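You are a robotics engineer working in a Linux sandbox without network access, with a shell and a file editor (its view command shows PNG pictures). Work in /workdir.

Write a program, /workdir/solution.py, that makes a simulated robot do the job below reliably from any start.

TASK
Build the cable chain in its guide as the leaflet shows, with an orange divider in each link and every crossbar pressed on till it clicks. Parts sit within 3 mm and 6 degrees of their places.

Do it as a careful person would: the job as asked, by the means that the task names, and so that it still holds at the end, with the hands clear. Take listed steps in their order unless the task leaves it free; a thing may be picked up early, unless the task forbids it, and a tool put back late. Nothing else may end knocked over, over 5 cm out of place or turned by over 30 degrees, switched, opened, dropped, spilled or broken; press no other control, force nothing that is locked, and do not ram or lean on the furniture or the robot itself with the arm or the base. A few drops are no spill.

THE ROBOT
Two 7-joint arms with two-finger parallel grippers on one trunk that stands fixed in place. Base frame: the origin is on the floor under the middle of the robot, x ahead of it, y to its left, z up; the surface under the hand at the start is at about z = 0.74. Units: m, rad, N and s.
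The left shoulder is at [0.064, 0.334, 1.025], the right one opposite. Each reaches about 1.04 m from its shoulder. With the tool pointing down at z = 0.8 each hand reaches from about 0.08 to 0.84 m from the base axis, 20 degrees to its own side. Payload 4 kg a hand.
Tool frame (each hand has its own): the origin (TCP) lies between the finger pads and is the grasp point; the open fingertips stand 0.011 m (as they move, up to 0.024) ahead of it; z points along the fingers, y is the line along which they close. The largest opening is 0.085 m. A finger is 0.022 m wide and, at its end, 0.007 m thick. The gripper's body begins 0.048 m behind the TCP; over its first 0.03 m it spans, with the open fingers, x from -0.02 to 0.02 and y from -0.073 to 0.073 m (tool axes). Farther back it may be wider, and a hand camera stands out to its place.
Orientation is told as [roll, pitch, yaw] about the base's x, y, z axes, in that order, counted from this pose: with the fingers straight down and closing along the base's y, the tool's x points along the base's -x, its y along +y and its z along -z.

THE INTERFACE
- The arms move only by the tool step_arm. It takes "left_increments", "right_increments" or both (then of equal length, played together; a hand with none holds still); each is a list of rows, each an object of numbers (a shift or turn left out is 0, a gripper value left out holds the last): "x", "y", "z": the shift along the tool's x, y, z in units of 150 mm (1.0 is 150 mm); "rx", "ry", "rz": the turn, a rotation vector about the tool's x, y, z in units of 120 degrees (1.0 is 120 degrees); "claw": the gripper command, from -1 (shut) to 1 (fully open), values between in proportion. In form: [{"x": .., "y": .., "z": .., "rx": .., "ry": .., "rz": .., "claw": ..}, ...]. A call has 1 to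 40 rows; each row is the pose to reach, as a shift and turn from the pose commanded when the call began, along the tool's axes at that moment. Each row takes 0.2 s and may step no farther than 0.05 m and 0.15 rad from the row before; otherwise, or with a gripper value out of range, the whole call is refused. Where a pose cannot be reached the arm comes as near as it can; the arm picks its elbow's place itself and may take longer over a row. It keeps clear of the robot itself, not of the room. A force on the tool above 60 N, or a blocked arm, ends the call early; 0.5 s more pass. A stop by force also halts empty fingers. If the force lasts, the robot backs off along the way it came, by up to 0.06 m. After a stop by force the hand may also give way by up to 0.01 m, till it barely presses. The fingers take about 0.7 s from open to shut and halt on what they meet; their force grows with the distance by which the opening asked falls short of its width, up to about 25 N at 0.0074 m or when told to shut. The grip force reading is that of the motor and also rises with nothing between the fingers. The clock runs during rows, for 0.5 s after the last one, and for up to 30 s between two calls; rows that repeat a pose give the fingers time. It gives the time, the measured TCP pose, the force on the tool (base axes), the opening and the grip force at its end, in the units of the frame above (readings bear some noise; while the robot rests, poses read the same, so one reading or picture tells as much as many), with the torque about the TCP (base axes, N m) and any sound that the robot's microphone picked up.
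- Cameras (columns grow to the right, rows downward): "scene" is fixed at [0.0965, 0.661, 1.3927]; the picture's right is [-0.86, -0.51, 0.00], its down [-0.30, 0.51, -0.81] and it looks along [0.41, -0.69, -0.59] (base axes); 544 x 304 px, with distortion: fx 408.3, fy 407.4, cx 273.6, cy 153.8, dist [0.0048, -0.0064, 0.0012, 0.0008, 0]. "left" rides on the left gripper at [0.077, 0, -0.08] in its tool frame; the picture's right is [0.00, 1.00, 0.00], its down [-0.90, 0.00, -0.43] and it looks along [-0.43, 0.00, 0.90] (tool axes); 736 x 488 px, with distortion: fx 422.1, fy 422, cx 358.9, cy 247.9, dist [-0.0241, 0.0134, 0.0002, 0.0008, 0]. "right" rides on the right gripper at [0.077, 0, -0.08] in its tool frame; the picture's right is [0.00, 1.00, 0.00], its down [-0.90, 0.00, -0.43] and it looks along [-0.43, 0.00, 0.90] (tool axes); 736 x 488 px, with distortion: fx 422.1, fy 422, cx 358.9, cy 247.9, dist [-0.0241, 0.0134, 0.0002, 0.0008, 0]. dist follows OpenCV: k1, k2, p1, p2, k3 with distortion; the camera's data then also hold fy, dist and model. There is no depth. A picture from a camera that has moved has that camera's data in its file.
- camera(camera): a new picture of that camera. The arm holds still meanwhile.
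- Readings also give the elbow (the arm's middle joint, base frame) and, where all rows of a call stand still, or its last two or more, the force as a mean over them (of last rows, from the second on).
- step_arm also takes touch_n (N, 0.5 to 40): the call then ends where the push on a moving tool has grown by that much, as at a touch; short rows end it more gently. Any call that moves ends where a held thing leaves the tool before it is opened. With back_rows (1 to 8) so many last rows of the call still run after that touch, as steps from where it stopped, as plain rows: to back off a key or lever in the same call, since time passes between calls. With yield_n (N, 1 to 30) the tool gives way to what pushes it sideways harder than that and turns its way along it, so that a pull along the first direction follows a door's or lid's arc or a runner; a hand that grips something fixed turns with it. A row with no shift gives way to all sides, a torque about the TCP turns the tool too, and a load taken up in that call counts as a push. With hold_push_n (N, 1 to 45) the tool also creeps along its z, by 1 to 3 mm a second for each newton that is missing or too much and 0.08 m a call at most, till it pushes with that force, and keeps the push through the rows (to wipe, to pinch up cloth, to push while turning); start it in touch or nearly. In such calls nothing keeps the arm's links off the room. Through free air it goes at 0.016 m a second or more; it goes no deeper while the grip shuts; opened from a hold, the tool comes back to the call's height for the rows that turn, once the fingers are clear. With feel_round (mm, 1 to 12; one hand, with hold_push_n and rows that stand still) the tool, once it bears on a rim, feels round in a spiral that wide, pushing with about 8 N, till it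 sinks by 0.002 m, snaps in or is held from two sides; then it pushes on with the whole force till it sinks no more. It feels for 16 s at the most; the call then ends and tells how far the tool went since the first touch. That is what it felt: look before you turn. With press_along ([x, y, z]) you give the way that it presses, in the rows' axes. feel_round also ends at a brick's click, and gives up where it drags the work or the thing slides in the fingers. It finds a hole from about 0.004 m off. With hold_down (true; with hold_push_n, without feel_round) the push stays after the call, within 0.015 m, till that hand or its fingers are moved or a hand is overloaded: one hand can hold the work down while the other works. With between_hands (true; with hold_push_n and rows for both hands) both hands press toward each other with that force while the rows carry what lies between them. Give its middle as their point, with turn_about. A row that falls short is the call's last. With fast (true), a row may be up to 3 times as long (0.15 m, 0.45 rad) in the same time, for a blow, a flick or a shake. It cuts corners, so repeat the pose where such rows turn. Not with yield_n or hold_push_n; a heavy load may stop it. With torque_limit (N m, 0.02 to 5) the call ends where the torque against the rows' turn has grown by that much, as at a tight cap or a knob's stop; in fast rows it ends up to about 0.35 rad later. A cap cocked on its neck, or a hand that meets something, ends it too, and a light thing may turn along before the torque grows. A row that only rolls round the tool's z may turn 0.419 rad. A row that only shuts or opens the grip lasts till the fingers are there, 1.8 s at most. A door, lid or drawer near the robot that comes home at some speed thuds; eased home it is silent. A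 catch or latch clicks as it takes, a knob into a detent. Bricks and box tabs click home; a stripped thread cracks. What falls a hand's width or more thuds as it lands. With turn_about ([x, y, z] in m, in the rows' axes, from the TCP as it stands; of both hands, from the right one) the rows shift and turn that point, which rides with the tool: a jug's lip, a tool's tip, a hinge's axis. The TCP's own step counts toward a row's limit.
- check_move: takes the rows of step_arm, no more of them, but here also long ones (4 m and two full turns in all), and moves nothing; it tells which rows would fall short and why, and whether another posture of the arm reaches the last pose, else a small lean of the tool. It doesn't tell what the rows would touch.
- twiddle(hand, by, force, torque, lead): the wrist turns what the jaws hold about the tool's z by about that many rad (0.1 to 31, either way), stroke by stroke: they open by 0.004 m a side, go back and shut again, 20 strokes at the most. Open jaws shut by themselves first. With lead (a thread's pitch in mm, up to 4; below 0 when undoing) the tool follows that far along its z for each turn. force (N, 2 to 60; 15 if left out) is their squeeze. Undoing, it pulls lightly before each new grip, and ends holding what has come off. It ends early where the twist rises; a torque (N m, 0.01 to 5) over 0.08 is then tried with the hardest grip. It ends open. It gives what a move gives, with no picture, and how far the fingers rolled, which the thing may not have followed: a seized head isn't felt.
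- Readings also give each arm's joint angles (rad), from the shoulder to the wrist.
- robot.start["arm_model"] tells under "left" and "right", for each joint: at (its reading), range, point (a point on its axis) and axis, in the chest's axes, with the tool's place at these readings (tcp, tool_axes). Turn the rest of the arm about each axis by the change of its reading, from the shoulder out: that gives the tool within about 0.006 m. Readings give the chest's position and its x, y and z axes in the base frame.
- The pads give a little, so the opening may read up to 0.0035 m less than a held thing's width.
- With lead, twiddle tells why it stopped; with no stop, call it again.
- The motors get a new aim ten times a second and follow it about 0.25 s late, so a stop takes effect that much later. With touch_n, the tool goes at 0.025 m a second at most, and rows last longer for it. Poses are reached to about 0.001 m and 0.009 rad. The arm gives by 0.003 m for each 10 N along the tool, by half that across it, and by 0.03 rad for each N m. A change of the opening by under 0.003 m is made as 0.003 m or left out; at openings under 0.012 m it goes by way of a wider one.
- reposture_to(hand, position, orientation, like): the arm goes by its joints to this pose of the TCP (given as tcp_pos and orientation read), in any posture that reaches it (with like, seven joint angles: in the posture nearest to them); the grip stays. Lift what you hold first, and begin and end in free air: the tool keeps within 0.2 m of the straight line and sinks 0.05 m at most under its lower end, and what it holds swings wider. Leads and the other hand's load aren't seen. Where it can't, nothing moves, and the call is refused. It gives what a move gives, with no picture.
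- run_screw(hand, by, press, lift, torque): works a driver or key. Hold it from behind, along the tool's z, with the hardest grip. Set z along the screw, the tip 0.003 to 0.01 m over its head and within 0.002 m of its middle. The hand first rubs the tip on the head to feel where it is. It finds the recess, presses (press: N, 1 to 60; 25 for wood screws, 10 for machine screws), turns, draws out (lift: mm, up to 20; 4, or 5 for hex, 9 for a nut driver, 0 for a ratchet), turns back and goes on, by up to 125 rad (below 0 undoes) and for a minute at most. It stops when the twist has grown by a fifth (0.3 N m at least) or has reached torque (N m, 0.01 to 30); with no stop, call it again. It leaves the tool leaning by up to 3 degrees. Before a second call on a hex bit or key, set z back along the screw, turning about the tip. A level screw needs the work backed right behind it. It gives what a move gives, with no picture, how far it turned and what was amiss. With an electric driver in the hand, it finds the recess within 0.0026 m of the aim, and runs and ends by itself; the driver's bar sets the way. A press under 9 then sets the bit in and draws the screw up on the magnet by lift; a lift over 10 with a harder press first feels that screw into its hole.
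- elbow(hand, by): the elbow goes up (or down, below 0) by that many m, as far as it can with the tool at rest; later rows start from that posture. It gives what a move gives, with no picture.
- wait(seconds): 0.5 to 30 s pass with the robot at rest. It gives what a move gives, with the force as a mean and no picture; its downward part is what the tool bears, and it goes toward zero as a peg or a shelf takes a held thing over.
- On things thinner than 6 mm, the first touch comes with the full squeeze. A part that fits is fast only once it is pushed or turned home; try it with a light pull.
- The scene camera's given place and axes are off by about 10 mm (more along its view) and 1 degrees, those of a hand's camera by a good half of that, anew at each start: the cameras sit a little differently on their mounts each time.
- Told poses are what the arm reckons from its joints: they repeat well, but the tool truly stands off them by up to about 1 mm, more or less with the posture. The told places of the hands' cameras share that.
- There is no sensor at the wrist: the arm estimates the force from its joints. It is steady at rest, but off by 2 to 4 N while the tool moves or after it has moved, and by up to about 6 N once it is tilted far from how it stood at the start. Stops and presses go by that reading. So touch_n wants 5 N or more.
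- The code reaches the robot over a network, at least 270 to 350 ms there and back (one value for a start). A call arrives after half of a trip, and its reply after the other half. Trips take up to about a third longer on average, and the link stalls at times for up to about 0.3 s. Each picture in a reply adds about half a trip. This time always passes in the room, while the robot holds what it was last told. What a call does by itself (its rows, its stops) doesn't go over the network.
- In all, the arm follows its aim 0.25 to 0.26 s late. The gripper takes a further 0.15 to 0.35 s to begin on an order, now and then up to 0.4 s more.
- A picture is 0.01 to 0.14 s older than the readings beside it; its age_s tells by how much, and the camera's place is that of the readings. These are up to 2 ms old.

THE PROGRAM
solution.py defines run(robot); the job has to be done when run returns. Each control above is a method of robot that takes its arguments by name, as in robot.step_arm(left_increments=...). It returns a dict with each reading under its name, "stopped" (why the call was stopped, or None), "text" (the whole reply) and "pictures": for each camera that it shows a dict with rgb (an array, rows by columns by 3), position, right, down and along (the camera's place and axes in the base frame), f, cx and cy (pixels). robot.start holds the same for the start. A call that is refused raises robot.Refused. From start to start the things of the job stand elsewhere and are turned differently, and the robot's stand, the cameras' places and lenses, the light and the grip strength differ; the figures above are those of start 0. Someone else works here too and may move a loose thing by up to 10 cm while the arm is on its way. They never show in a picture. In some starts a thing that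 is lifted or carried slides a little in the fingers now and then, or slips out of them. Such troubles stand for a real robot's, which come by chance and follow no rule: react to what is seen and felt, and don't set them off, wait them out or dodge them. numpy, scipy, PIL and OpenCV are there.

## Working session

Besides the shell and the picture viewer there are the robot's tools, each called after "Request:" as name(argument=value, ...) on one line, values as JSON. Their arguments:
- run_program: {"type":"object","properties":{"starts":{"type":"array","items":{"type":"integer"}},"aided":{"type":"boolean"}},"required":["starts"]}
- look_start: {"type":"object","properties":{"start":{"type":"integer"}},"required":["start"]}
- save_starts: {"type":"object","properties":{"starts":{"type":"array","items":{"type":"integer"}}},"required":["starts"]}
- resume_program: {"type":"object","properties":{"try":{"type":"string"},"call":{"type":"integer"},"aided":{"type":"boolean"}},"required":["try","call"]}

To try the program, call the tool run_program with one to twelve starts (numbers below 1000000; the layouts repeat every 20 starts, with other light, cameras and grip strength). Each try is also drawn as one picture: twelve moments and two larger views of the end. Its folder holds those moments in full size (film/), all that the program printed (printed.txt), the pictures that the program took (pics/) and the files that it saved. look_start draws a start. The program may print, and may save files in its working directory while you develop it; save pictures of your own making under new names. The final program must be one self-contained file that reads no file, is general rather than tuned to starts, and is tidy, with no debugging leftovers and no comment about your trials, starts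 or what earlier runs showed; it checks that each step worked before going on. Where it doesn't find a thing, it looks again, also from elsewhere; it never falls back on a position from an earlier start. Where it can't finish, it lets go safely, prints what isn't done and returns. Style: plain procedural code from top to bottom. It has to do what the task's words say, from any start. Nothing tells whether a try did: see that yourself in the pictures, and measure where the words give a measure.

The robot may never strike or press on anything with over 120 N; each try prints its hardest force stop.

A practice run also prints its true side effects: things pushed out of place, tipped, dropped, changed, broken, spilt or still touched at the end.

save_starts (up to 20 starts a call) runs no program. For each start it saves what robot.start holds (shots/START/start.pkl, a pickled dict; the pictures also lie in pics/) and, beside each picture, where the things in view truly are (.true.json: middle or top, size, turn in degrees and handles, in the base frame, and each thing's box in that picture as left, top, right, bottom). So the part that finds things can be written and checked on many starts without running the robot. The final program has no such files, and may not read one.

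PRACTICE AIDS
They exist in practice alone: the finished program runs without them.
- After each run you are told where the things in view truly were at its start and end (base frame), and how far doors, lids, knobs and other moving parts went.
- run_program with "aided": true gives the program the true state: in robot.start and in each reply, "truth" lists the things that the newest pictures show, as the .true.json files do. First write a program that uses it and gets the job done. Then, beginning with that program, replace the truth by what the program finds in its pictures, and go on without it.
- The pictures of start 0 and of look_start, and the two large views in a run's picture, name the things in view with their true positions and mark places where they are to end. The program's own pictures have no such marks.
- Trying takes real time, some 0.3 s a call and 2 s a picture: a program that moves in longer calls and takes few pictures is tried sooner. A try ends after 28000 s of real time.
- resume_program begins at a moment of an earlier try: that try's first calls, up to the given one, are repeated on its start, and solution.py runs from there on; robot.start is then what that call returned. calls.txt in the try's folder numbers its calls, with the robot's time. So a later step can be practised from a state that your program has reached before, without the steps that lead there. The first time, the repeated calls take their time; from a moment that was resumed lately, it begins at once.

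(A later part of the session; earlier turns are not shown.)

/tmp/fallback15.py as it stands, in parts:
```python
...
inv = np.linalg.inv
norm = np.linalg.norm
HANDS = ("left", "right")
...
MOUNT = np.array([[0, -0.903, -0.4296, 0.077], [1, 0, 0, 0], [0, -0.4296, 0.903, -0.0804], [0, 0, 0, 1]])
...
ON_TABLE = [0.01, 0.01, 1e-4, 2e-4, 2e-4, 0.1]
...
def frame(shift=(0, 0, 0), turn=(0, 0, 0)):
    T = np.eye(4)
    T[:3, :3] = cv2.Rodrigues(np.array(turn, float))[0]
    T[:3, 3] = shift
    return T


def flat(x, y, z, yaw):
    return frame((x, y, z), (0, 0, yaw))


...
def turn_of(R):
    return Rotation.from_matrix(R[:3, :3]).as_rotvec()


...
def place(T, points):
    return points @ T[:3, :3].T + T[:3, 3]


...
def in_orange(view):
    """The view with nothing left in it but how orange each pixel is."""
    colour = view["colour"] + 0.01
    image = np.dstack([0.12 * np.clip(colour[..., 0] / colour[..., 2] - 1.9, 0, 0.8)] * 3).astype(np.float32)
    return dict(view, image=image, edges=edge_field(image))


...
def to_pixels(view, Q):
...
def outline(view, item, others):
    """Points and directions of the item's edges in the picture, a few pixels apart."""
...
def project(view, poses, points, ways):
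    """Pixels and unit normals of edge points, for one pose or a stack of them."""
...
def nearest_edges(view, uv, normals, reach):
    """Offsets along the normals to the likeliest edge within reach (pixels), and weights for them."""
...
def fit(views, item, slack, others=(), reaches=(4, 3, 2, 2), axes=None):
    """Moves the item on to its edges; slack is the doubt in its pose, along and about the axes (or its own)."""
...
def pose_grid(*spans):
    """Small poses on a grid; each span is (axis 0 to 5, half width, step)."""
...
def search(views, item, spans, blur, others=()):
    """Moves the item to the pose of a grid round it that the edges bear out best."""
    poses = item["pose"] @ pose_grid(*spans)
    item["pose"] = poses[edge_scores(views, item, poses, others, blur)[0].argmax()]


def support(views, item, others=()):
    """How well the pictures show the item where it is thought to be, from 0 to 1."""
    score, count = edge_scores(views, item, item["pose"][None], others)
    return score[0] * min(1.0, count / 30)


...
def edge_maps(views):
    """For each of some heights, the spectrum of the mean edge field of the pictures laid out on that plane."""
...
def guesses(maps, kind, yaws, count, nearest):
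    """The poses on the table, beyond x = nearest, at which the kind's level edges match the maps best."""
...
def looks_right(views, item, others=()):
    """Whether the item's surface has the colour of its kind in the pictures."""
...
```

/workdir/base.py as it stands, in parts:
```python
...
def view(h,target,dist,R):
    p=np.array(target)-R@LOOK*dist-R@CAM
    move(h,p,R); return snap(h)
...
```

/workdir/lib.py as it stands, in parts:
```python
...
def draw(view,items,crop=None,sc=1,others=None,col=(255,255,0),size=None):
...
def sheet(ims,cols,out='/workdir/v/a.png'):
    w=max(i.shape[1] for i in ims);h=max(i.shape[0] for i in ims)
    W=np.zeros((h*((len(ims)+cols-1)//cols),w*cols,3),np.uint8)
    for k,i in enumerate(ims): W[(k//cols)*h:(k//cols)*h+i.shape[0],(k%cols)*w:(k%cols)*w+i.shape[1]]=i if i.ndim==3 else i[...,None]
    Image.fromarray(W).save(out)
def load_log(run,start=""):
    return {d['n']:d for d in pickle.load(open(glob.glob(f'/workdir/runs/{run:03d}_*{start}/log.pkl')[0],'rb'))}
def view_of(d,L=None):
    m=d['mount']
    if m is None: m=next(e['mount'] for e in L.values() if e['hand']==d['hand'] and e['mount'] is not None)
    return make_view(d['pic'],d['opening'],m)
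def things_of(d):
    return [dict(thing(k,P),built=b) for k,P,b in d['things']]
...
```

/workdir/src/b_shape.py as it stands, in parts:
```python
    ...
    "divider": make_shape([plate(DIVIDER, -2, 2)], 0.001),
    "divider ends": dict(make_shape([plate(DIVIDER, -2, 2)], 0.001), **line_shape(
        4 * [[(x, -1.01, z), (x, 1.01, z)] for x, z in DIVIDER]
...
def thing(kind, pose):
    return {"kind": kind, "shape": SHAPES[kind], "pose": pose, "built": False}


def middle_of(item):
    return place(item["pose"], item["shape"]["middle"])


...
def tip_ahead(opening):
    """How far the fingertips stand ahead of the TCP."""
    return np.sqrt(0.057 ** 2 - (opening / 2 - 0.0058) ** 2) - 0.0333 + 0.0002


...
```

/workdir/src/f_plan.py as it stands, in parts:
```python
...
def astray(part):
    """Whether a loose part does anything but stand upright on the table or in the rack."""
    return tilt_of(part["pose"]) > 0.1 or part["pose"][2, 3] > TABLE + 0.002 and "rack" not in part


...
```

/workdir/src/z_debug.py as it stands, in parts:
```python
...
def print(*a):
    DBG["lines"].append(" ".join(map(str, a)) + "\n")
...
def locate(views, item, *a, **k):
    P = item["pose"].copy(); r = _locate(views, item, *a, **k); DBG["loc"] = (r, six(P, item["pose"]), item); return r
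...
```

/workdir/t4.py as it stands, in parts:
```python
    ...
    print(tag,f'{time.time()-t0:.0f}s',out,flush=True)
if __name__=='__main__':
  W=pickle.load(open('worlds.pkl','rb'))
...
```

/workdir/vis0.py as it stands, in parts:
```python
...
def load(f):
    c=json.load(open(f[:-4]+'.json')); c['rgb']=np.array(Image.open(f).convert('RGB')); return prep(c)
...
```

```bash
cd /workdir && cat > /tmp/s.py <<'E'
import sys; sys.path.insert(0,'/workdir')
from lib import *
L=load_log(17,53)
ims=[]
for n in (24,25,82,83):
    d=L[n]; v=view_of(d,L)
    its=[thing(k[1],k[2]) for k in d['notes'] if k[0]!='seat']
    ims.append(draw(v,its,(180,120,560,440),size=640))
sheet(ims,2)
E
python /tmp/s.py; sed -n 44,50p runs/017_start53/full.txt;  grep -n -A8 "t920" runs/017_start53/full.txt; grep -n -A12 "t644" runs/017_start53/full.txt
```

```text
   feel 8 short 1.9 off [0.57 0.38] F [-0.5, 0.4, 4.0]  
  #23 seated 0.53 [-0.19  0.04 -0.34 -0.05  0.3  -0.15]
== t288 link at [ 0.4  -0.21] right lean 0 build
  #24 spot True [ 0.09 -0.87  0.23] 0.58
   feel 8 short 0.1 off [-0.24 -0.51] F [0.0, -0.4, 0.5]  
  #25 held [-1.03 -0.21 -2.05 -0.41  3.25 -0.05] 0.51 0.058
   seat [-1.44 -0.66  0.47 -0.   -0.    0.  ]
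110:== t920 divider at [ 0.62 -0.28] right lean -0 build
111-  #82 spot True [0.73 0.85 0.1 ] 0.64
112-   feel 8 short -0.3 off [0.2  0.47] F [0.5, 0.9, 1.4]  
113-  #83 held [  1.39  -0.08   2.39  -0.01 -15.01  -0.  ] 0.7 0.004
114-   seat [-0.73 -0.73  0.5  -0.   -0.    0.  ]
115-   feel 8 short 22.9 off [0.23 0.34] F [0.7, 1.3, 0.4] stop 
116-   feel 8 short 23.3 off [0.23 0.24] F [-0.4, 2.4, 2.0] stop 
117-   feel 8 short 22.6 off [0.33 0.04] F [-0.9, 1.7, 0.8] stop 
118-   feel 8 short 22.8 off [0.03 0.24] F [0.6, 0.2, 1.7] stop 
77:== t644 link at [ 0.46 -0.16] right lean -0 build
78-  #57 spot True [-0.15  0.1  -0.02] 0.58
79-   feel 8 short -0.3 off [-0.22  0.01] F [0.7, 2.2, 0.2]  
80-  #58 held [-0.6  -0.1   0.49 -0.14  0.45 -0.14] 0.5 0.058
81-   seat [-0.85  0.66  0.6  -0.   -0.    0.  ]
82-   feel 8 short 35.1 off [0.63 0.07] F [1.1, 0.6, 0.2] stop 
83-   feel 8 short 1.9 off [0.03 0.57] F [0.4, 0.1, 3.7]  
84-  #59 seated 0.54 [-0.73 -0.35 -0.26 -0.01  0.19 -0.06]
85-== t695 end bracket at [0.48 0.28] left lean -15 build
86-  #60 spot True [0.04 0.6  0.04] 0.72
87-   feel 8 short 0.1 off [0.34 0.11] F [-1.0, 0.3, -0.4]  
88-end bracket 1: TEST DROP at row 6/15 [0.47 0.  ]
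89-stock ends at 71 missing ['end bracket'] wall -0.485
```

View /workdir/v/a.png

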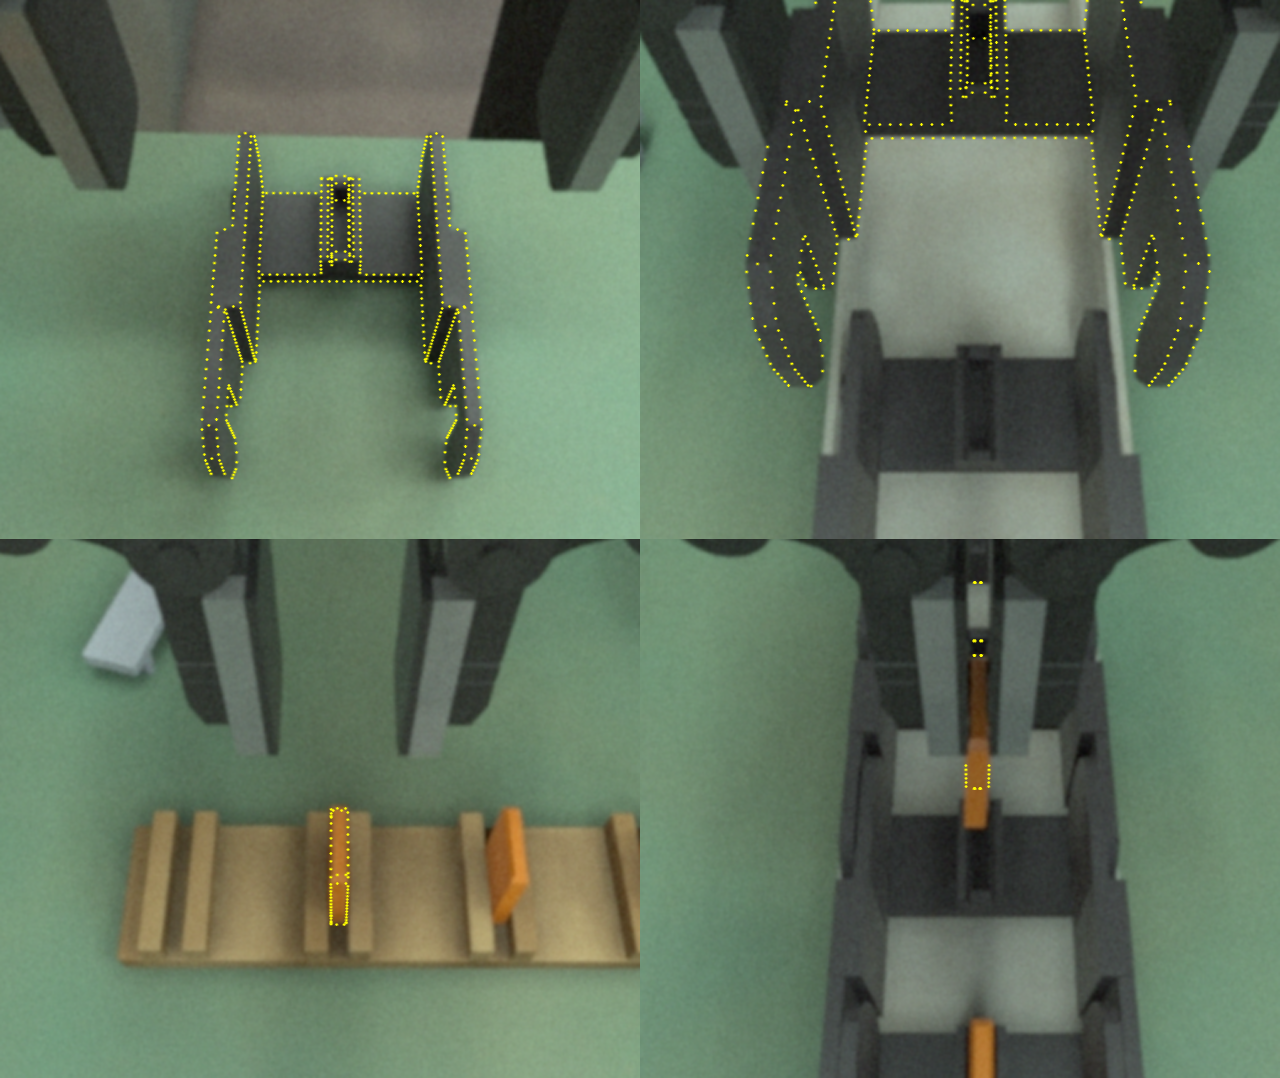

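```bash
cd /workdir && head -40 runs/017_start40/full.txt | cut -c1-160; cat > /tmp/s.py <<'E'
import sys; sys.path.insert(0,'/workdir')
from lib import *
L=load_log(17,40)
T={}
for n in range(1,12):
    for t in L[n]['truth']: T[(t['name'],tuple(np.round(t['centre'][:2],3)))]=t
for k,t in T.items(): print(k,t['yaw'],t.get('tilt'))
t=[t for k,t in T.items() if k[0]=='chain link' and k[1][0]<0.37][0]
P=flat(*t['centre'][:2],0.74,np.radians(t['yaw']))
ims=[]
for n in range(1,18):
    v=view_of(L[n],L); it=thing('link',P)
    if len(outline(v,it,[])[0])>8:
        ims.append(draw(v,[it],30,size=320)); print(n,round(support([v],it),2))
sheet(ims,4)
E
python /tmp/s.py
```

```text
stock ends at 11 missing ['link'] wall -0.485
  #11 anyhow link 11v 0.51 [0.363, 0.077, 0.757] tilt 0 true off [-0.17  2.28  0.01] tilt 0
  #11 anyhow link 11v 0.17 [0.222, -0.416, 0.779] tilt 49 true off [-152.08 -215.93   21.57] tilt 0
  #11 anyhow link 11v 0.31 [0.904, 0.029, 0.776] tilt 39 true off [529.48  40.18  19.16] tilt 0
  #11 anyhow link 11v 0.30 [0.219, -0.119, 0.776] tilt 134 true off [-117.2   -13.98   19.45] tilt 0
  #11 anyhow link 11v 0.37 [0.215, -0.177, 0.773] tilt 46 true off [-120.56  -71.95   16.19] tilt 0
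  #15 anyhow link 4v 0.29 [0.364, 0.075, 0.757] tilt 0 true off [0.75 0.38 0.02] tilt 0
  #19 anyhow link 4v 0.21 [0.151, -0.212, 0.772] tilt 100 true off [-146.53  -95.63   14.98] tilt 0
not found: link
stock ends at 30 missing ['link', 'link'] wall -0.485
  #30 anyhow link 11v 0.49 [0.363, 0.077, 0.757] tilt 0 true off [-0.07  2.15  0.  ] tilt 0
  #30 anyhow link 11v 0.64 [0.297, -0.115, 0.757] tilt 0 true off [-0.58  0.56  0.01] tilt 0
  #30 anyhow link 11v 0.17 [0.197, -0.448, 0.77] tilt 81 true off [-176.62 -248.27   12.59] tilt 0
  #30 anyhow link 11v 0.19 [0.915, -0.346, 0.784] tilt 42 true off [ 540.94 -146.36   26.64] tilt 0
  #34 anyhow link 4v 0.68 [0.298, -0.116, 0.757] tilt 0 true off [ 0.25 -0.3   0.01] tilt 0
  #34 anyhow link 11v 0.49 [0.363, 0.077, 0.757] tilt 0 true off [-0.07  2.15  0.  ] tilt 0
  #34 anyhow link 11v 0.17 [0.197, -0.448, 0.77] tilt 81 true off [-176.62 -248.27   12.59] tilt 0
  #34 anyhow link 11v 0.19 [0.915, -0.346, 0.784] tilt 42 true off [ 540.94 -146.36   26.64] tilt 0
  #38 anyhow link 4v 0.30 [0.364, 0.075, 0.757] tilt 0 true off [0.69 0.27 0.02] tilt 0
not found: link
stock ends at 49 missing ['link'] wall -0.485
  #49 anyhow link 11v 0.48 [0.363, 0.077, 0.757] tilt 0 true off [0.08 2.19 0.01] tilt 0
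  #49 anyhow link 11v 0.16 [0.913, 0.461, 0.786] tilt 69 true off [549.83 266.21  29.5 ] tilt 0
  #49 anyhow link 11v 0.76 [0.927, -0.435, 0.76] tilt 3 true off [ 553.22 -235.49    2.7 ] tilt 0
  #49 anyhow link 11v 0.17 [0.206, -0.441, 0.78] tilt 78 true off [-168.01 -241.13   23.29] tilt 0
  #49 anyhow link 11v 0.18 [0.491, 0.406, 0.773] tilt 49 true off [128.39 211.43  15.69] tilt 0
== t527 link at [0.36 0.19] left lean 0 build
  #50 spot True [ 1.26 -2.22 -0.02] 0.6
   feel 8 short -0.3 off [ 0.15 -0.05] F [-0.4, -1.1, 2.3]  
link 1: TEST DROP at row 14/33 [0.36 0.13]
stock ends at 61 missing ['link', 'link'] wall -0.485
  #61 anyhow link 11v 0.54 [0.352, 0.13, 0.771] tilt 36 true off [-1.21  2.26 -1.41] tilt 36
  #61 anyhow link 11v 0.35 [0.215, -0.416, 0.773] tilt 46 true off [-159.4  -215.99   15.54] tilt 0
  #61 anyhow link 11v 0.32 [0.913, 0.027, 0.778] tilt 40 true off [538.04  37.98  21.16] tilt 0
  #61 anyhow link 11v 0.79 [0.89, -0.134, 0.789] tilt 80 true off [516.15  66.25  32.42] tilt 0
  #61 anyhow link 11v 0.31 [0.219, -0.134, 0.773] tilt 128 true off [-79.41 -17.8   15.64] tilt 0
  #61 anyhow link 11v 0.54 [0.352, 0.13, 0.771] tilt 36 true off [-1.21  2.26 -1.41] tilt 36
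  #61 anyhow link 11v 0.35 [0.215, -0.416, 0.773] tilt 46 true off [-159.4  -215.99   15.54] tilt 0
  #61 anyhow link 11v 0.32 [0.913, 0.027, 0.778] tilt 40 true off [538.04  37.98  21.16] tilt 0
  #61 anyhow link 11v 0.80 [0.918, -0.124, 0.785] tilt 80 true off [544.02  75.77  28.38] tilt 0
('chain link', (np.float64(0.363), np.float64(0.195))) 132.0 0
('chain link', (np.float64(0.363), np.float64(0.075))) 166.0 0
('divider', (np.float64(0.393), np.float64(-0.281))) -88.0 0
('chain link', (np.float64(0.375), np.float64(-0.011))) 175.0 0
('divider', (np.float64(0.435), np.float64(-0.28))) -88.0 0
('chain link', (np.float64(0.336), np.float64(-0.105))) 18.0 0
('divider', (np.float64(0.477), np.float64(-0.279))) -88.0 0
('chain link', (np.float64(0.374), np.float64(-0.2))) -179.0 0
('divider', (np.float64(0.519), np.float64(-0.278))) -88.0 0
('end bracket', (np.float64(0.591), np.float64(0.291))) 142.0 0
('crossbar', (np.float64(0.273), np.float64(-0.245))) 1.0 0
('crossbar', (np.float64(0.468), np.float64(-0.383))) -87.0 0
('crossbar', (np.float64(0.619), np.float64(-0.299))) 36.0 0
('crossbar', (np.float64(0.352), np.float64(-0.397))) -161.0 0
('crossbar', (np.float64(0.586), np.float64(-0.372))) -111.0 0
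('divider rest', (np.float64(0.435), np.float64(-0.28))) -88.0 0
('divider', (np.float64(0.351), np.float64(-0.282))) -88.0 0
('chain leaflet', (np.float64(0.695), np.float64(-0.025))) -90.0 0
('oak sample', (np.float64(0.358), np.float64(0.44))) -4.0 0
('walnut sample', (np.float64(0.498), np.float64(0.44))) 3.0 0
1 0.41
2 0.32
3 0.45
4 0.23
6 0.28
7 0.48
8 0.28
10 0.6
12 0.09
13 0.32
14 0.06
15 0.02
```

View /workdir/v/a.png

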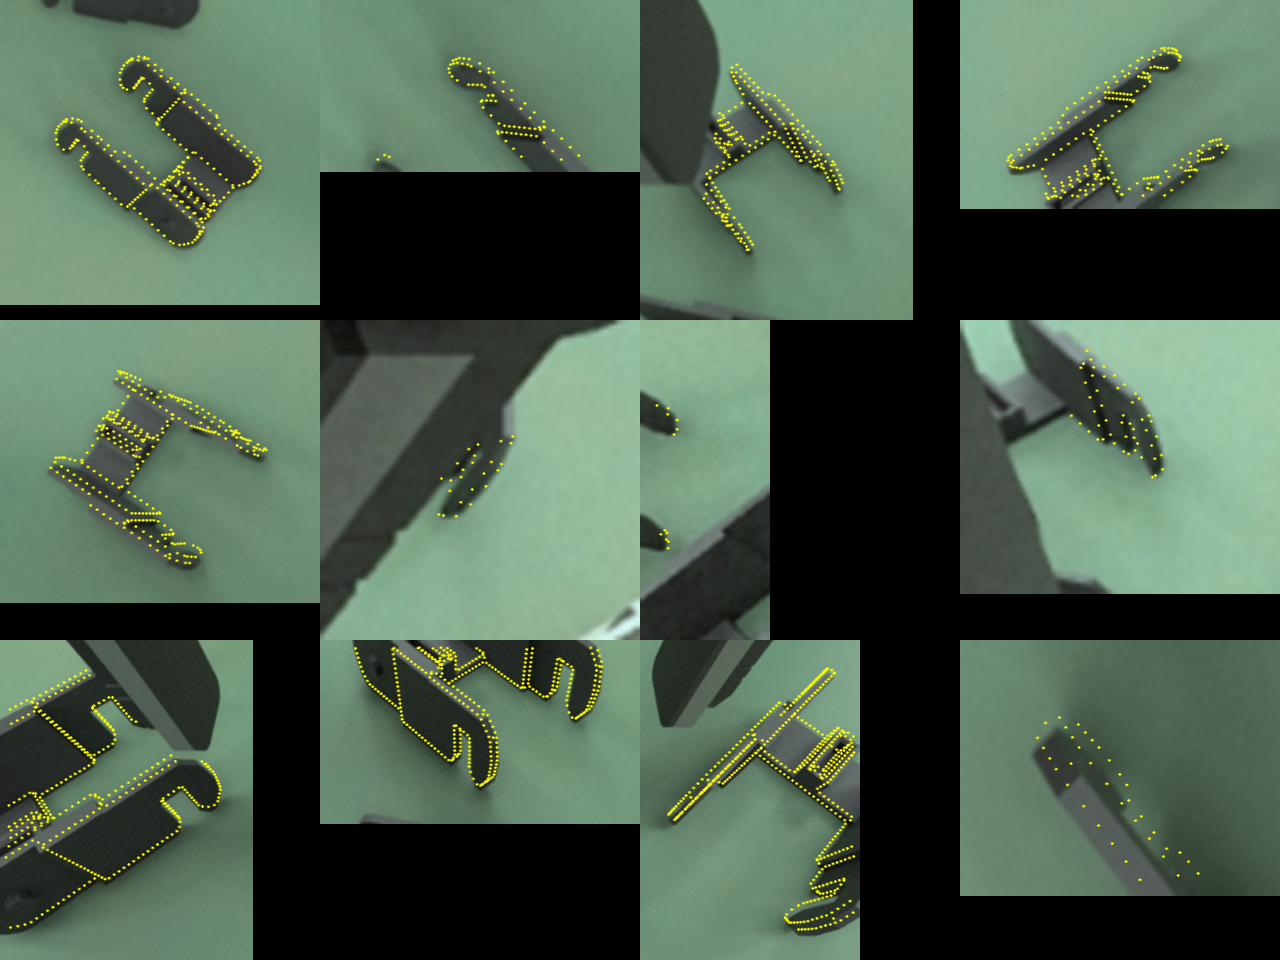

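```bash
cd /workdir && cat > /tmp/s.py <<'E'
import sys; sys.path.insert(0,'/workdir')
from lib import *
L=load_log(17,40)
V=[view_of(L[n],L) for n in range(1,12)]
maps=edge_maps(V); known=things_of(L[12])[:-1]
print([(t['kind'],t['pose'][:2,3].round(3).tolist()) for t in known])
G=guesses(maps,'link',np.radians(np.arange(0,360,4)),18,0.2)
for P in G:
    it=thing('link',P); fit(V,it,ON_TABLE,[],reaches=(4,3,2))
    print(middle_of(it)[:2],round(np.degrees(np.arctan2(P[1,0],P[0,0]))),looks_right(V,it),round(support(V,it),2))
pads=[]
for n in (1,12,14,7):
    v=view_of(L[n],L); pads.append(draw(v,[thing('pads',v['tool'])],(0,0,736,488),1))
sheet(pads,2)
for n in (12,7):
    m=view_of(L[n],L); D=inv(MOUNT)@inv(m['tool'])@m['camera']; print(D[:3,3]*1000,np.degrees(turn_of(D)))
E
python /tmp/s.py
```

```text
[('guide', [0.503, 0.141]), ('leaflet', [0.599, -0.025]), ('rack', [0.435, -0.28]), ('divider', [0.519, -0.279]), ('divider', [0.477, -0.279]), ('divider', [0.435, -0.28]), ('divider', [0.393, -0.281]), ('divider', [0.351, -0.282]), ('link', [0.373, -0.2]), ('link', [0.336, -0.105]), ('link', [0.375, -0.012]), ('link', [0.36, 0.194]), ('end bracket', [0.59, 0.288]), ('crossbar', [0.585, -0.371]), ('crossbar', [0.619, -0.298]), ('crossbar', [0.468, -0.383]), ('crossbar', [0.352, -0.397]), ('crossbar', [0.272, -0.245])]
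[ 0.368 -0.2  ] 180 True 0.53
[ 0.341 -0.103] 16 True 0.49
[0.357 0.198] 132 True 0.43
[ 0.37  -0.011] 176 True 0.44
[0.358 0.074] 164 True 0.33
[0.49 0.41] -176 False 0.11
[0.507 0.413] -4 False 0.18
[0.367 0.41 ] -4 False 0.19
[0.509 0.421] 8 False 0.16
[0.367 0.411] 176 False 0.18
[ 0.567 -0.009] 88 False 0.23
[0.567 0.054] -88 False 0.25
[0.568 0.077] -88 False 0.24
[0.567 0.067] -88 False 0.24
[ 0.568 -0.04 ] 88 False 0.22
[0.568 0.105] -88 False 0.22
[ 0.567 -0.081] -88 False 0.2
[0.502 0.459] 4 False 0.14
[-3.28   7.339  3.455] [-0.004  0.129 -0.194]
[ 6.222  2.366 -3.473] [-0.116  0.165  0.099]
```

View /workdir/v/a.png

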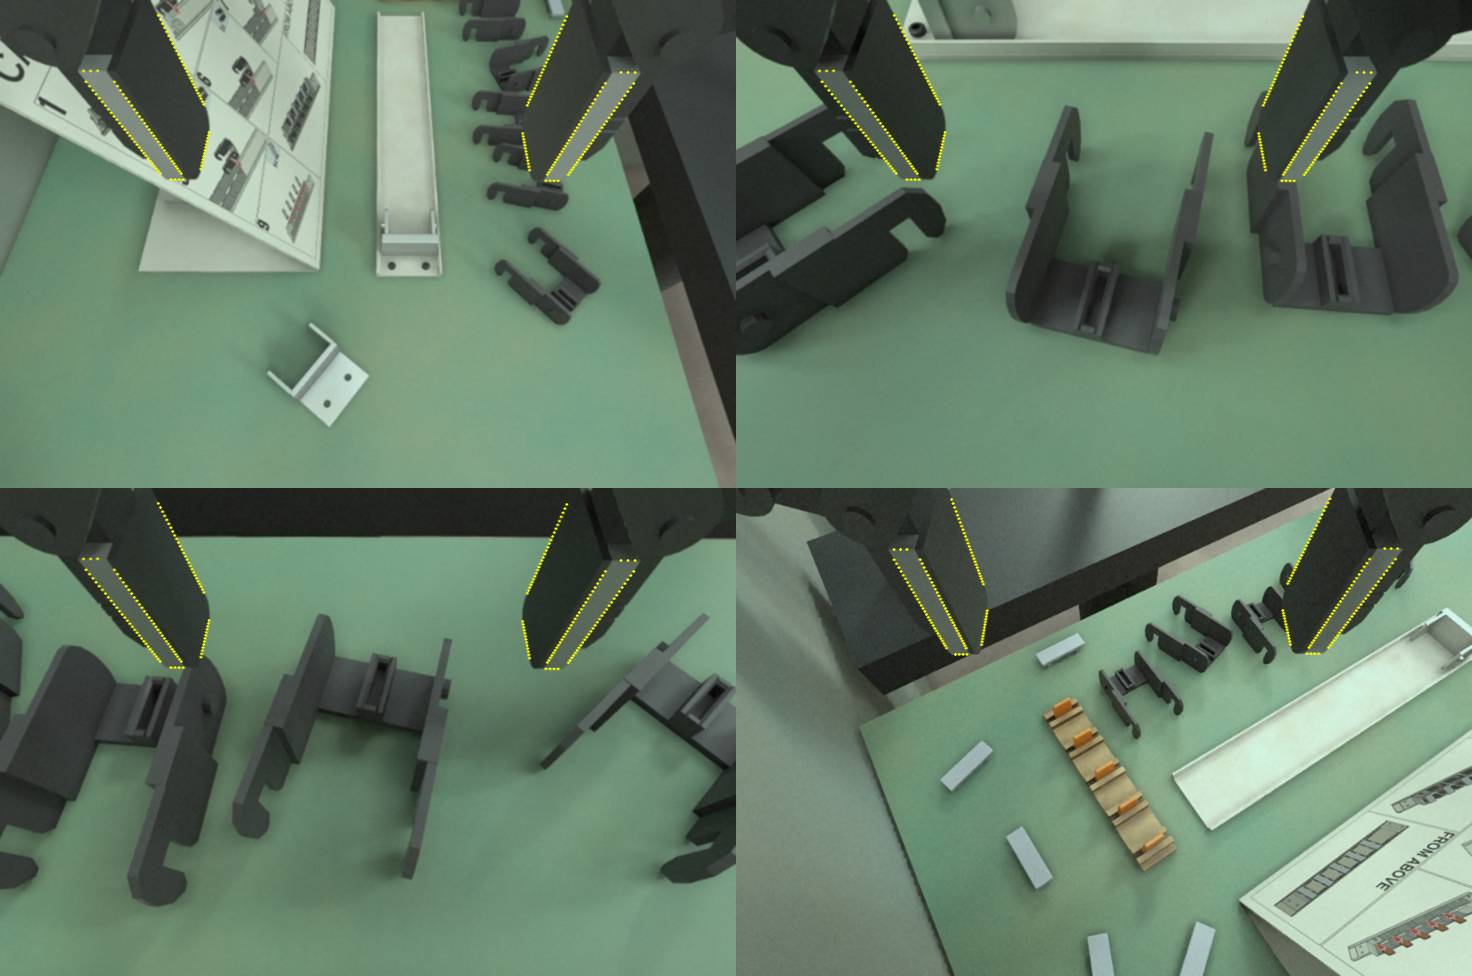

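```bash
cd /workdir && cat > t7.py <<'E'
from lib import *
def adjoint(T):
    return np.block([[T[:3, :3], np.cross(T[:3, 3], T[:3, :3].T).T], [np.zeros((3, 3)), T[:3, :3]]])
def terms(view, item, points, ways, reach):
    uv, normals = project(view, item["pose"], points, ways)
    misfit, weights = nearest_edges(view, uv, normals, reach)
    weights = weights / (1 + (misfit / (0.3 * reach)) ** 2)
    local = inv(view["camera"]) @ item["pose"]
    Q = place(local, points)
    slopes = np.c_[normals, -(normals * Q[:, :2]).sum(1) / Q[:, 2]] * view["f"] / Q[:, 2:]
    slopes = np.c_[slopes @ local[:3, :3], np.cross(points, slopes @ local[:3, :3])]
    return (slopes.T * weights) @ slopes, (slopes.T * weights) @ misfit
def bundle(views,items,padw=1.0,viewslack=None):
    n=len(items); hands=[v['hand'] for v in views]
    pairs_=[]
    for vi,v in enumerate(views):
        for i,it in enumerate(items+[thing('pads',v['tool'])]):
            o=outline(v,it,items if i<n else [])
            if len(o[0])>=8: pairs_.append((vi,v,i,it,o))
    for reach in (4,4,3,3,2,2):
        N=6*(n+2+len(views)); H=np.diag(1/np.r_[np.tile(ON_TABLE,n),[0.01]*12,np.tile(viewslack or [1e-6]*6,len(views))]**2); g=np.zeros(N)
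        for vi,v,i,it,o in pairs_:
            h,gg=terms(v,it,*o,reach); J=np.zeros((6,N))
            m=6*(n+HANDS.index(v['hand']))
            J[:,m:m+6]=-adjoint(inv(it['pose'])@v['camera'])
            if i<n:
                J[:,6*i:6*i+6]=np.eye(6); J[:,6*(n+2+vi):6*(n+3+vi)]=-adjoint(inv(it['pose'])@v['tool'])
            else: h,gg=h*padw,gg*padw
            H+=J.T@h@J; g+=J.T@gg
        d=np.linalg.solve(H,g).reshape(-1,6)
        for it,c in zip(items,d): it['pose']=it['pose']@frame(c[:3],c[3:])
        for v in views: c=d[n+HANDS.index(v['hand'])]; v['camera']=v['camera']@frame(c[:3],c[3:])
    return d[n+2:]
N={'chain link':'link','end bracket':'end bracket','crossbar':'crossbar','divider rest':'rack'}
def err(L,items):
    T=[t for n in range(1,12) for t in L[n]['truth'] or []]; E=[]
    for it in items:
        p=place(it['pose'],(it['shape']['low']+it['shape']['high'])/2)
        c=[np.array(t['centre']) for t in T if N.get(t['name'])==it['kind']]
        if c: E.append(min((p-a for a in c),key=norm)[:2]*1000)
    return np.sqrt((np.array(E)**2).mean(0)) if E else None
def six(A, B):
    D = inv(A) @ B
    return np.r_[D[:3, 3] * 1000, np.degrees(turn_of(D))]
if __name__=='__main__':
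  for run,st in [(17,40),(17,42),(17,49),(17,53),(15,1000),(15,1002),(15,1009),(15,1013)]:
    L=load_log(run,st)
    for vs in (None,[5e-4]*3+[1e-3]*3):
        V=[dict(view_of(L[n],L),hand=L[n]['hand']) for n in range(1,12)]
        items=[t for t in things_of(L[12]) if t['kind'] not in('divider','leaflet') and not astray(t)]
        C=[v['camera'] for v in V]; s0=np.mean([support(V,it,items) for it in items]); e0=err(L,items)
        t=time.time(); d=bundle(V,items,viewslack=vs)
        print(st,f'{time.time()-t:.1f}s',round(s0,3),round(np.mean([support(V,it,items) for it in items]),3),e0,err(L,items),six(C[0],V[0]['camera']).round(2),six(C[-1],V[-1]['camera']).round(2), (d[:,:3].std(0)*1000).round(2))
E
python t7.py
```

```text
40 1.0s 0.58 0.65 [0.959 1.125] [0.489 0.505] [-0.14 -0.48  0.2  -0.31  0.06 -0.03] [-0.05 -0.02 -0.01 -0.02  0.03  0.  ] [0. 0. 0.]
40 0.9s 0.58 0.618 [0.959 1.125] [0.848 0.659] [-0.13 -0.22  0.06 -0.15  0.05 -0.03] [ 0.02  0.04 -0.02  0.02 -0.    0.01] [0.18 0.14 0.22]
42 1.1s 0.644 0.653 [0.756 0.959] [0.835 0.961] [-0.21 -0.   -0.03 -0.01  0.08 -0.07] [-0.12 -0.07  0.1  -0.02  0.04 -0.04] [0. 0. 0.]
42 1.1s 0.644 0.649 [0.756 0.959] [0.662 0.799] [-0.01 -0.12  0.04 -0.07  0.   -0.01] [-0.03 -0.06  0.04 -0.03  0.01 -0.01] [0.16 0.13 0.17]
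49 1.1s 0.656 0.675 [1.284 0.951] [1.35  0.953] [-0.21 -0.05  0.02 -0.02  0.08 -0.07] [-0.21 -0.14  0.05 -0.09  0.08 -0.05] [0. 0. 0.]
49 1.1s 0.656 0.65 [1.284 0.951] [1.065 0.749] [-0.02 -0.04  0.01 -0.03  0.   -0.02] [-0.04  0.02 -0.01  0.01  0.02 -0.  ] [0.18 0.12 0.37]
53 1.5s 0.623 0.644 [0.953 0.911] [1.008 0.771] [ 0.18  0.    0.07 -0.01 -0.04  0.11] [ 0.45 -0.12  0.08 -0.07 -0.14  0.19] [0. 0. 0.]
53 1.3s 0.623 0.625 [0.953 0.911] [0.948 0.743] [-0.04  0.03 -0.02  0.02  0.02  0.  ] [ 0.19 -0.04  0.01 -0.03 -0.07  0.05] [0.25 0.18 0.16]
1000 2.0s 0.668 0.674 None None [ 0.08 -0.15  0.1  -0.09 -0.02  0.05] [ 0.06 -0.02  0.03 -0.01  0.    0.06] [0. 0. 0.]
1000 1.5s 0.668 0.669 None None [ 0.01 -0.07  0.03 -0.04 -0.    0.01] [ 0.04  0.04 -0.01  0.03 -0.01  0.02] [0.14 0.15 0.23]
1002 1.2s 0.637 0.653 None None [ 0.07 -0.21  0.16 -0.1   0.01  0.09] [-0.05 -0.17  0.12 -0.1   0.02 -0.01] [0. 0. 0.]
1002 1.4s 0.637 0.628 None None [ 0.06 -0.09  0.04 -0.05 -0.02  0.02] [-0.03  0.02 -0.    0.01  0.01 -0.01] [0.18 0.18 0.18]
1009 1.6s 0.666 0.676 None None [-0.05 -0.12  0.03 -0.08  0.03 -0.  ] [-0.16 -0.13  0.12 -0.07  0.06 -0.04] [0. 0. 0.]
1009 1.2s 0.666 0.666 None None [-0.02 -0.08  0.03 -0.05  0.01 -0.  ] [-0.03 -0.04  0.01 -0.03  0.01 -0.01] [0.18 0.18 0.08]
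1013 1.2s 0.648 0.664 None None [ 0.31 -0.18  0.12 -0.06 -0.06  0.19] [ 0.27 -0.14  0.05 -0.07 -0.08  0.12] [0. 0. 0.]
1013 1.3s 0.648 0.649 None None [ 0.12 -0.05  0.01 -0.02 -0.04  0.05] [ 0.1  -0.01 -0.01 -0.   -0.05  0.01] [0.15 0.14 0.15]
```

```bash
cd /workdir && grep -E "^(==|stock|[a-zA-Z])" runs/017_start42/full.txt | cut -c1-150 | head -30; cat > /tmp/s.py <<'E'
import sys; sys.path.insert(0,'/workdir')
from lib import *
L=load_log(17,42)
last=None
for n,d in L.items():
    for t in d['truth'] or []:
        if t['name']=='crossbar' and norm(np.array(t['centre'][:2])-(0.63,-0.21))<0.06:
            k=(tuple(t['centre']),t['tilt'])
            if k!=last: print(n,round(d['t']),k); last=k
E
python /tmp/s.py | head
```

```text
stock ends at 11 missing [] wall -0.485
== t86 link at [0.41 0.21] left lean 0 build
link 1: TEST DROP at row 1/6 [0.5  0.16]
stock ends at 23 missing ['link'] wall -0.485
== t242 link at [0.43 0.2 ] left lean 0 build
== t289 link at [0.43 0.09] left lean 0 build
== t325 link at [ 0.43 -0.01] left lean 0 build
== t365 link at [ 0.47 -0.09] right lean 0 build
== t441 link at [ 0.41 -0.23] right lean 0 build
== t487 end bracket at [0.51 0.18] right lean -8 build
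end bracket 1: TEST DROP at row 21/29 [ 0.5  -0.11]
stock ends at 54 missing ['end bracket'] wall -0.485
== t641 end bracket at [ 0.49 -0.05] right lean -0 build
== t689 divider at [ 0.67 -0.28] right lean -8 build
== t730 divider at [ 0.63 -0.29] right lean 0 build
== t765 divider at [ 0.58 -0.3 ] right lean -0 build
divider 3: TEST DROP at row 2/12 [ 0.51 -0.22]
stock ends at 79 missing ['divider', 'crossbar'] wall -0.485
== t932 crossbar at [ 0.6  -0.22] right lean 32 turn w58 tilt 172>85 lean>-57 to [ 0.44 -0.07]
stock ends at 99 missing ['divider', 'crossbar'] wall -0.485
== t1156 crossbar at [ 0.44 -0.07] right lean -40 turn w58 tilt 85>0 lean>45 to [ 0.45 -0.  ]
stock ends at 119 missing ['divider', 'crossbar'] wall -0.485
== t1352 divider at [ 0.52 -0.28] right lean -0 move w29 tilt 90>90 lean>-0 to [ 0.48 -0.1 ]
stock ends at 139 missing ['divider'] wall -0.485
== t1497 divider at [ 0.48 -0.1 ] right lean -0 move w20 tilt 90>90 lean>0 to [ 0.48 -0.1 ]
stock ends at 155 missing ['divider'] wall -0.485
== t1644 divider at [ 0.48 -0.1 ] right lean -0 move w20 tilt 90>90 lean>-0 to [ 0.48 -0.1 ]
stock ends at 171 missing ['divider'] wall -0.485
== t1791 divider at [ 0.48 -0.1 ] right lean -0 move w20 tilt 90>90 lean>-0 to [ 0.48 -0.1 ]
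stock ends at 187 missing ['divider'] wall -0.485
1 31 ((0.661, -0.201, 0.748), 3)
61 685 ((0.605, -0.218, 0.751), 172)
```

```bash
cd /workdir && grep -A12 "t641" runs/017_start42/full.txt; cat > /tmp/s.py <<'E'
import sys; sys.path.insert(0,'/workdir')
from lib import *
L=load_log(17,42)
ims=[]
for n in (9,52,60,61):
    d=L[n]; v=view_of(d,L); it=thing('crossbar',flat(0.64,-0.2,0.74,0))
    u=to_pixels(v,place(inv(v['camera']),it['pose'][:3,3])); print(n,u,[ (t['name'],t['centre'],t['yaw'],t['tilt']) for t in d['truth'] if t['name']=='crossbar' and abs(t['centre'][1]+0.21)<0.04])
    ims.append(draw(v,[]))
sheet(ims,2)
E
python /tmp/s.py | head
```

```text
== t641 end bracket at [ 0.49 -0.05] right lean -0 build
  #59 spot True [-0.33 -0.13  0.05] 0.72
   feel 8 short -0.5 off [-0.46 -0.35] F [0.1, 0.8, 1.6]  
  #60 held [ 0.42 -0.03 -0.22  0.    0.54 -0.1 ] 0.64 0.0581
   seat [-0.44  1.22  0.95 -0.   -0.   -0.  ]
   feel 8 short 7.5 off [-2.37  0.27] F [-3.9, -0.9, 1.9] stop 
   feel 20 short 5.5 off [-1.87  0.47] F [-7.7, -0.7, 12.8]  
   feel 8 short 1.4 off [0.23 0.07] F [0.0, -0.1, 3.4]  
  #61 seated 0.67 [-0.68 -0.58 -0.92  0.08  0.34 -0.09]
== t689 divider at [ 0.67 -0.28] right lean -8 build
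  #62 spot True [-0.59  0.13 -0.  ] 0.76
   feel 8 short -0.4 off [ 0.36 -0.13] F [-0.8, -0.7, 2.1]  
  #63 held [-0.19  0.05  0.02  0.   -0.43 -0.01] 0.59 0.0041
9 [447.223 200.388] [('crossbar', [0.661, -0.201, 0.748], -123.0, 3)]
52 [447.076 200.842] [('crossbar', [0.661, -0.201, 0.748], -123.0, 3)]
60 [280.981 154.599] [('crossbar', [0.661, -0.201, 0.748], -123.0, 3)]
61 [282.494 151.535] [('crossbar', [0.605, -0.218, 0.751], -43.0, 172)]
```

View /workdir/v/a.png

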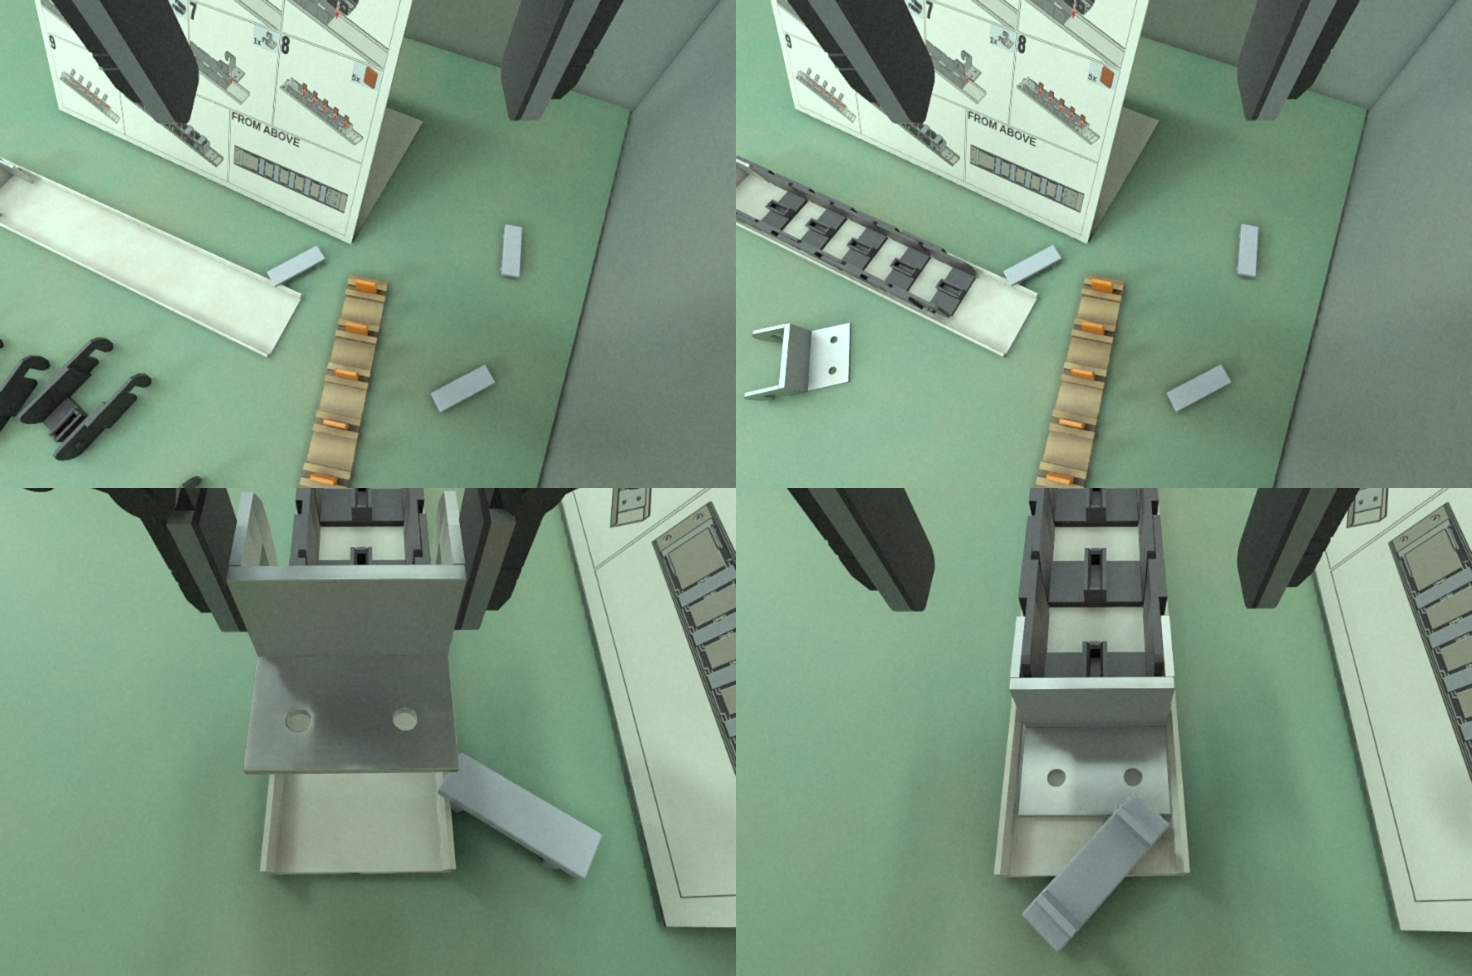

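```bash
cd /workdir && python - <<'E'
import glob,re,numpy as np
for f in sorted(glob.glob('runs/01[1-7]_*/full.txt')):
    L=open(f).read().split('\n'); kind=None
    for i,l in enumerate(L):
        if l.startswith('=='): kind=l.split()[2]
        if ' held ' in l and '[' in l:
            v=np.array(re.search(r'\[(.*?)\]',l).group(1).split(),float)
            if np.abs(v[:3]).max()>1.8 or np.abs(v[3:]).max()>3.5: print(f[5:19],kind,l.strip(),'|',[x.split()[3] for x in L[i+2:i+6] if x.startswith('   feel')])
E
grep -h "left the tool\|slipped" runs/01[1-7]_*/full.txt | cut -c1-80
```

```text
013_start0/ful divider #49 held [ 2.48 -0.09 -0.91 -0.01 -0.8   0.01] 0.58 0.0039 | ['0.6', '-0.4']
013_start0/ful divider #51 held [ 2.03 -0.11 -2.17  0.   -0.04  0.  ] 0.65 0.0039 | ['-0.5', '0.4']
013_start0/ful divider #65 held [ 2.1  -0.1  -2.1   0.    0.31  0.  ] 0.66 0.0039 | ['-0.7', '0.2']
013_start12/fu crossbar #76 held [ 0.03  1.51  0.21  6.01  0.03 -0.01] 0.84 0.0179 | ['0.0']
013_start8/ful crossbar #47 held [-3.41  0.11 -1.15 -0.05 17.19 -0.15] 0.76 0.058 | []
015_start1000/ divider #25 held [ 2.86 -0.14 -1.55 -0.01 -0.55 -0.  ] 0.56 0.004 | ['-0.1', '0.0']
015_start1000/ divider #31 held [ 1.99 -0.12 -1.78 -0.01 -0.05 -0.02] 0.61 0.004 | ['0.1', '-0.4']
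015_start1000/ divider #33 held [ 2.51 -0.17 -2.54 -0.01  0.03 -0.06] 0.6 0.004 | ['-0.8', '-0.0']
015_start1002/ link #33 held [-3.24 -0.2  -3.75 -0.49 11.77 -0.  ] 0.58 0.058 | ['1.8', '-0.5']
015_start1004/ divider #31 held [-0.42  0.28 -3.84  0.01 -7.46 -0.09] 0.6 0.004 | ['4.7', '-0.4']
015_start1004/ crossbar #35 held [-3.39 -0.02 -1.02 -0.06 16.9  -0.14] 0.75 0.058 | ['5.0', '31.4']
015_start1004/ crossbar #41 held [-0.11 -3.32 -0.01 -5.76  0.02  0.02] 0.7 0.018 | ['-0.7']
015_start1007/ crossbar #53 held [-1.29  0.38 -2.3   0.01  1.06  0.01] 0.65 0.0581 | ['1.4', '29.8']
015_start1011/ divider #25 held [-2.   -0.37 -5.73 -0.01 -7.92  0.07] 0.66 0.0041 | ['5.5', '4.5', '5.5', '5.6']
017_start40/fu link #66 held [-2.01  0.03  0.57  0.07 -0.15 -0.12] 0.63 0.0581 | ['36.3', '3.6']
017_start42/fu divider #66 held [ 2.02 -0.01 -0.36 -0.01 -1.01 -0.08] 0.51 0.0041 | ['1.8']
017_start49/fu divider #75 held [ 1.89  0.27 -0.44  0.01  0.07  0.15] 0.53 0.004 | ['0.6']
017_start53/fu link #25 held [-1.03 -0.21 -2.05 -0.41  3.25 -0.05] 0.51 0.058 | ['33.9', '35.2', '35.4', '35.5']
017_start53/fu divider #83 held [  1.39  -0.08   2.39  -0.01 -15.01  -0.  ] 0.7 0.004 | ['22.9', '23.3', '22.6', '22.8']
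link 5: the right arm was stopped: stopped in row 4 (right hand): the held thing
divider 3: the right arm was stopped: stopped in row 6 (right hand): the held th
crossbar 3: the right arm was stopped: stopped in row 6 (right hand): the held t
crossbar 4: the right arm was stopped: stopped in row 18 (right hand): the held 
link 4: the right arm was stopped: stopped in row 7 (right hand): the held thing
divider 5: the right arm was stopped: stopped in row 7 (right hand): the held th
divider 1: the right arm was stopped: stopped in row 5 (right hand): the held th
```

```bash
cd /workdir && cat > t8.py <<'E'
from lib import *
def six(A, B):
    D = inv(A) @ B
    return np.r_[D[:3, 3] * 1000, np.degrees(turn_of(D))]
def in_hand2(kind,grasp,width,view):
    held = thing("divider ends" if kind == "divider" else kind, view["tool"] @ inv(grasp))
    views = [view] + [in_orange(view)] * (kind == "divider")
    pads = view["tool"] @ frame((0, 0, tip_ahead(width) - 0.008))
    slides = frame((0, 0, 0.006)) @ pose_grid((0, 0.008, 0.001), (2, 0.011, 0.001), (4, 0.35, 0.035))
    poses = pads @ slides @ inv(pads) @ held["pose"]
    slack = [0.002, 0.001, 0.0005, 0.004, 0.015, 0.004]
    return locate(views, held, poses, slack, axes=pads),held
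ims=[]
for f in sorted(glob.glob('runs/01[57]_*/log.pkl')):
    L={d['n']:d for d in pickle.load(open(f,'rb'))}
    for n,d in L.items():
        for k in d['notes']:
            if k[0]=='held' and d['opening']>0.002:
                kind=k[1].replace(' ends','').replace('divider','divider'); v=view_of(d,L); P0=v['tool']@inv(k[3])
                s,h=in_hand2(kind,k[3],round(d['opening'],3),v)
                if np.abs(six(k[2],h['pose'])).max()>0.7 or (kind=='divider' and np.abs(six(P0,h['pose'])).max()>3.5):
                    print(f[5:18],n,kind,six(P0,k[2]).round(1),six(P0,h['pose']).round(1),round(s,2))
                    if kind=='divider': ims.append(draw(v,[thing('divider ends',h['pose'])],(310,160,420,340),3))
if ims: sheet(ims,5)
E
time python t8.py
```

```text
015_start1000 25 divider [ 2.9 -0.1 -1.5 -0.  -0.6 -0. ] [ -0.2  -0.8  -8.5  -0.  -20.2  -0. ] 0.26
015_start1000 31 divider [ 2.  -0.1 -1.8 -0.  -0.  -0. ] [-0.3 -0.   0.3 -0.   0.6 -0. ] 0.35
015_start1000 33 divider [ 2.5 -0.2 -2.5 -0.   0.  -0.1] [ 1.3 -0.1 -0.6 -0.  -0.8 -0. ] 0.44
015_start1004 31 divider [-0.4  0.3 -3.8  0.  -7.5 -0.1] [-0.4  0.3 -3.8  0.  -7.5 -0.1] 0.4
015_start1004 35 crossbar [-3.4 -0.  -1.  -0.1 16.9 -0.1] [-3.9 -0.  -0.7 -0.1 19.8 -0.1] 0.71
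015_start1011 25 divider [-2.  -0.4 -5.7 -0.  -7.9  0.1] [-2.  -0.4 -5.7 -0.  -7.9  0.1] 0.41
017_start53/l 83 divider [  1.4  -0.1   2.4  -0.  -15.   -0. ] [  1.4  -0.1   2.4  -0.  -15.   -0. ] 0.4
real	1m11.631s
user	1m2.333s
sys	0m10.323s
```

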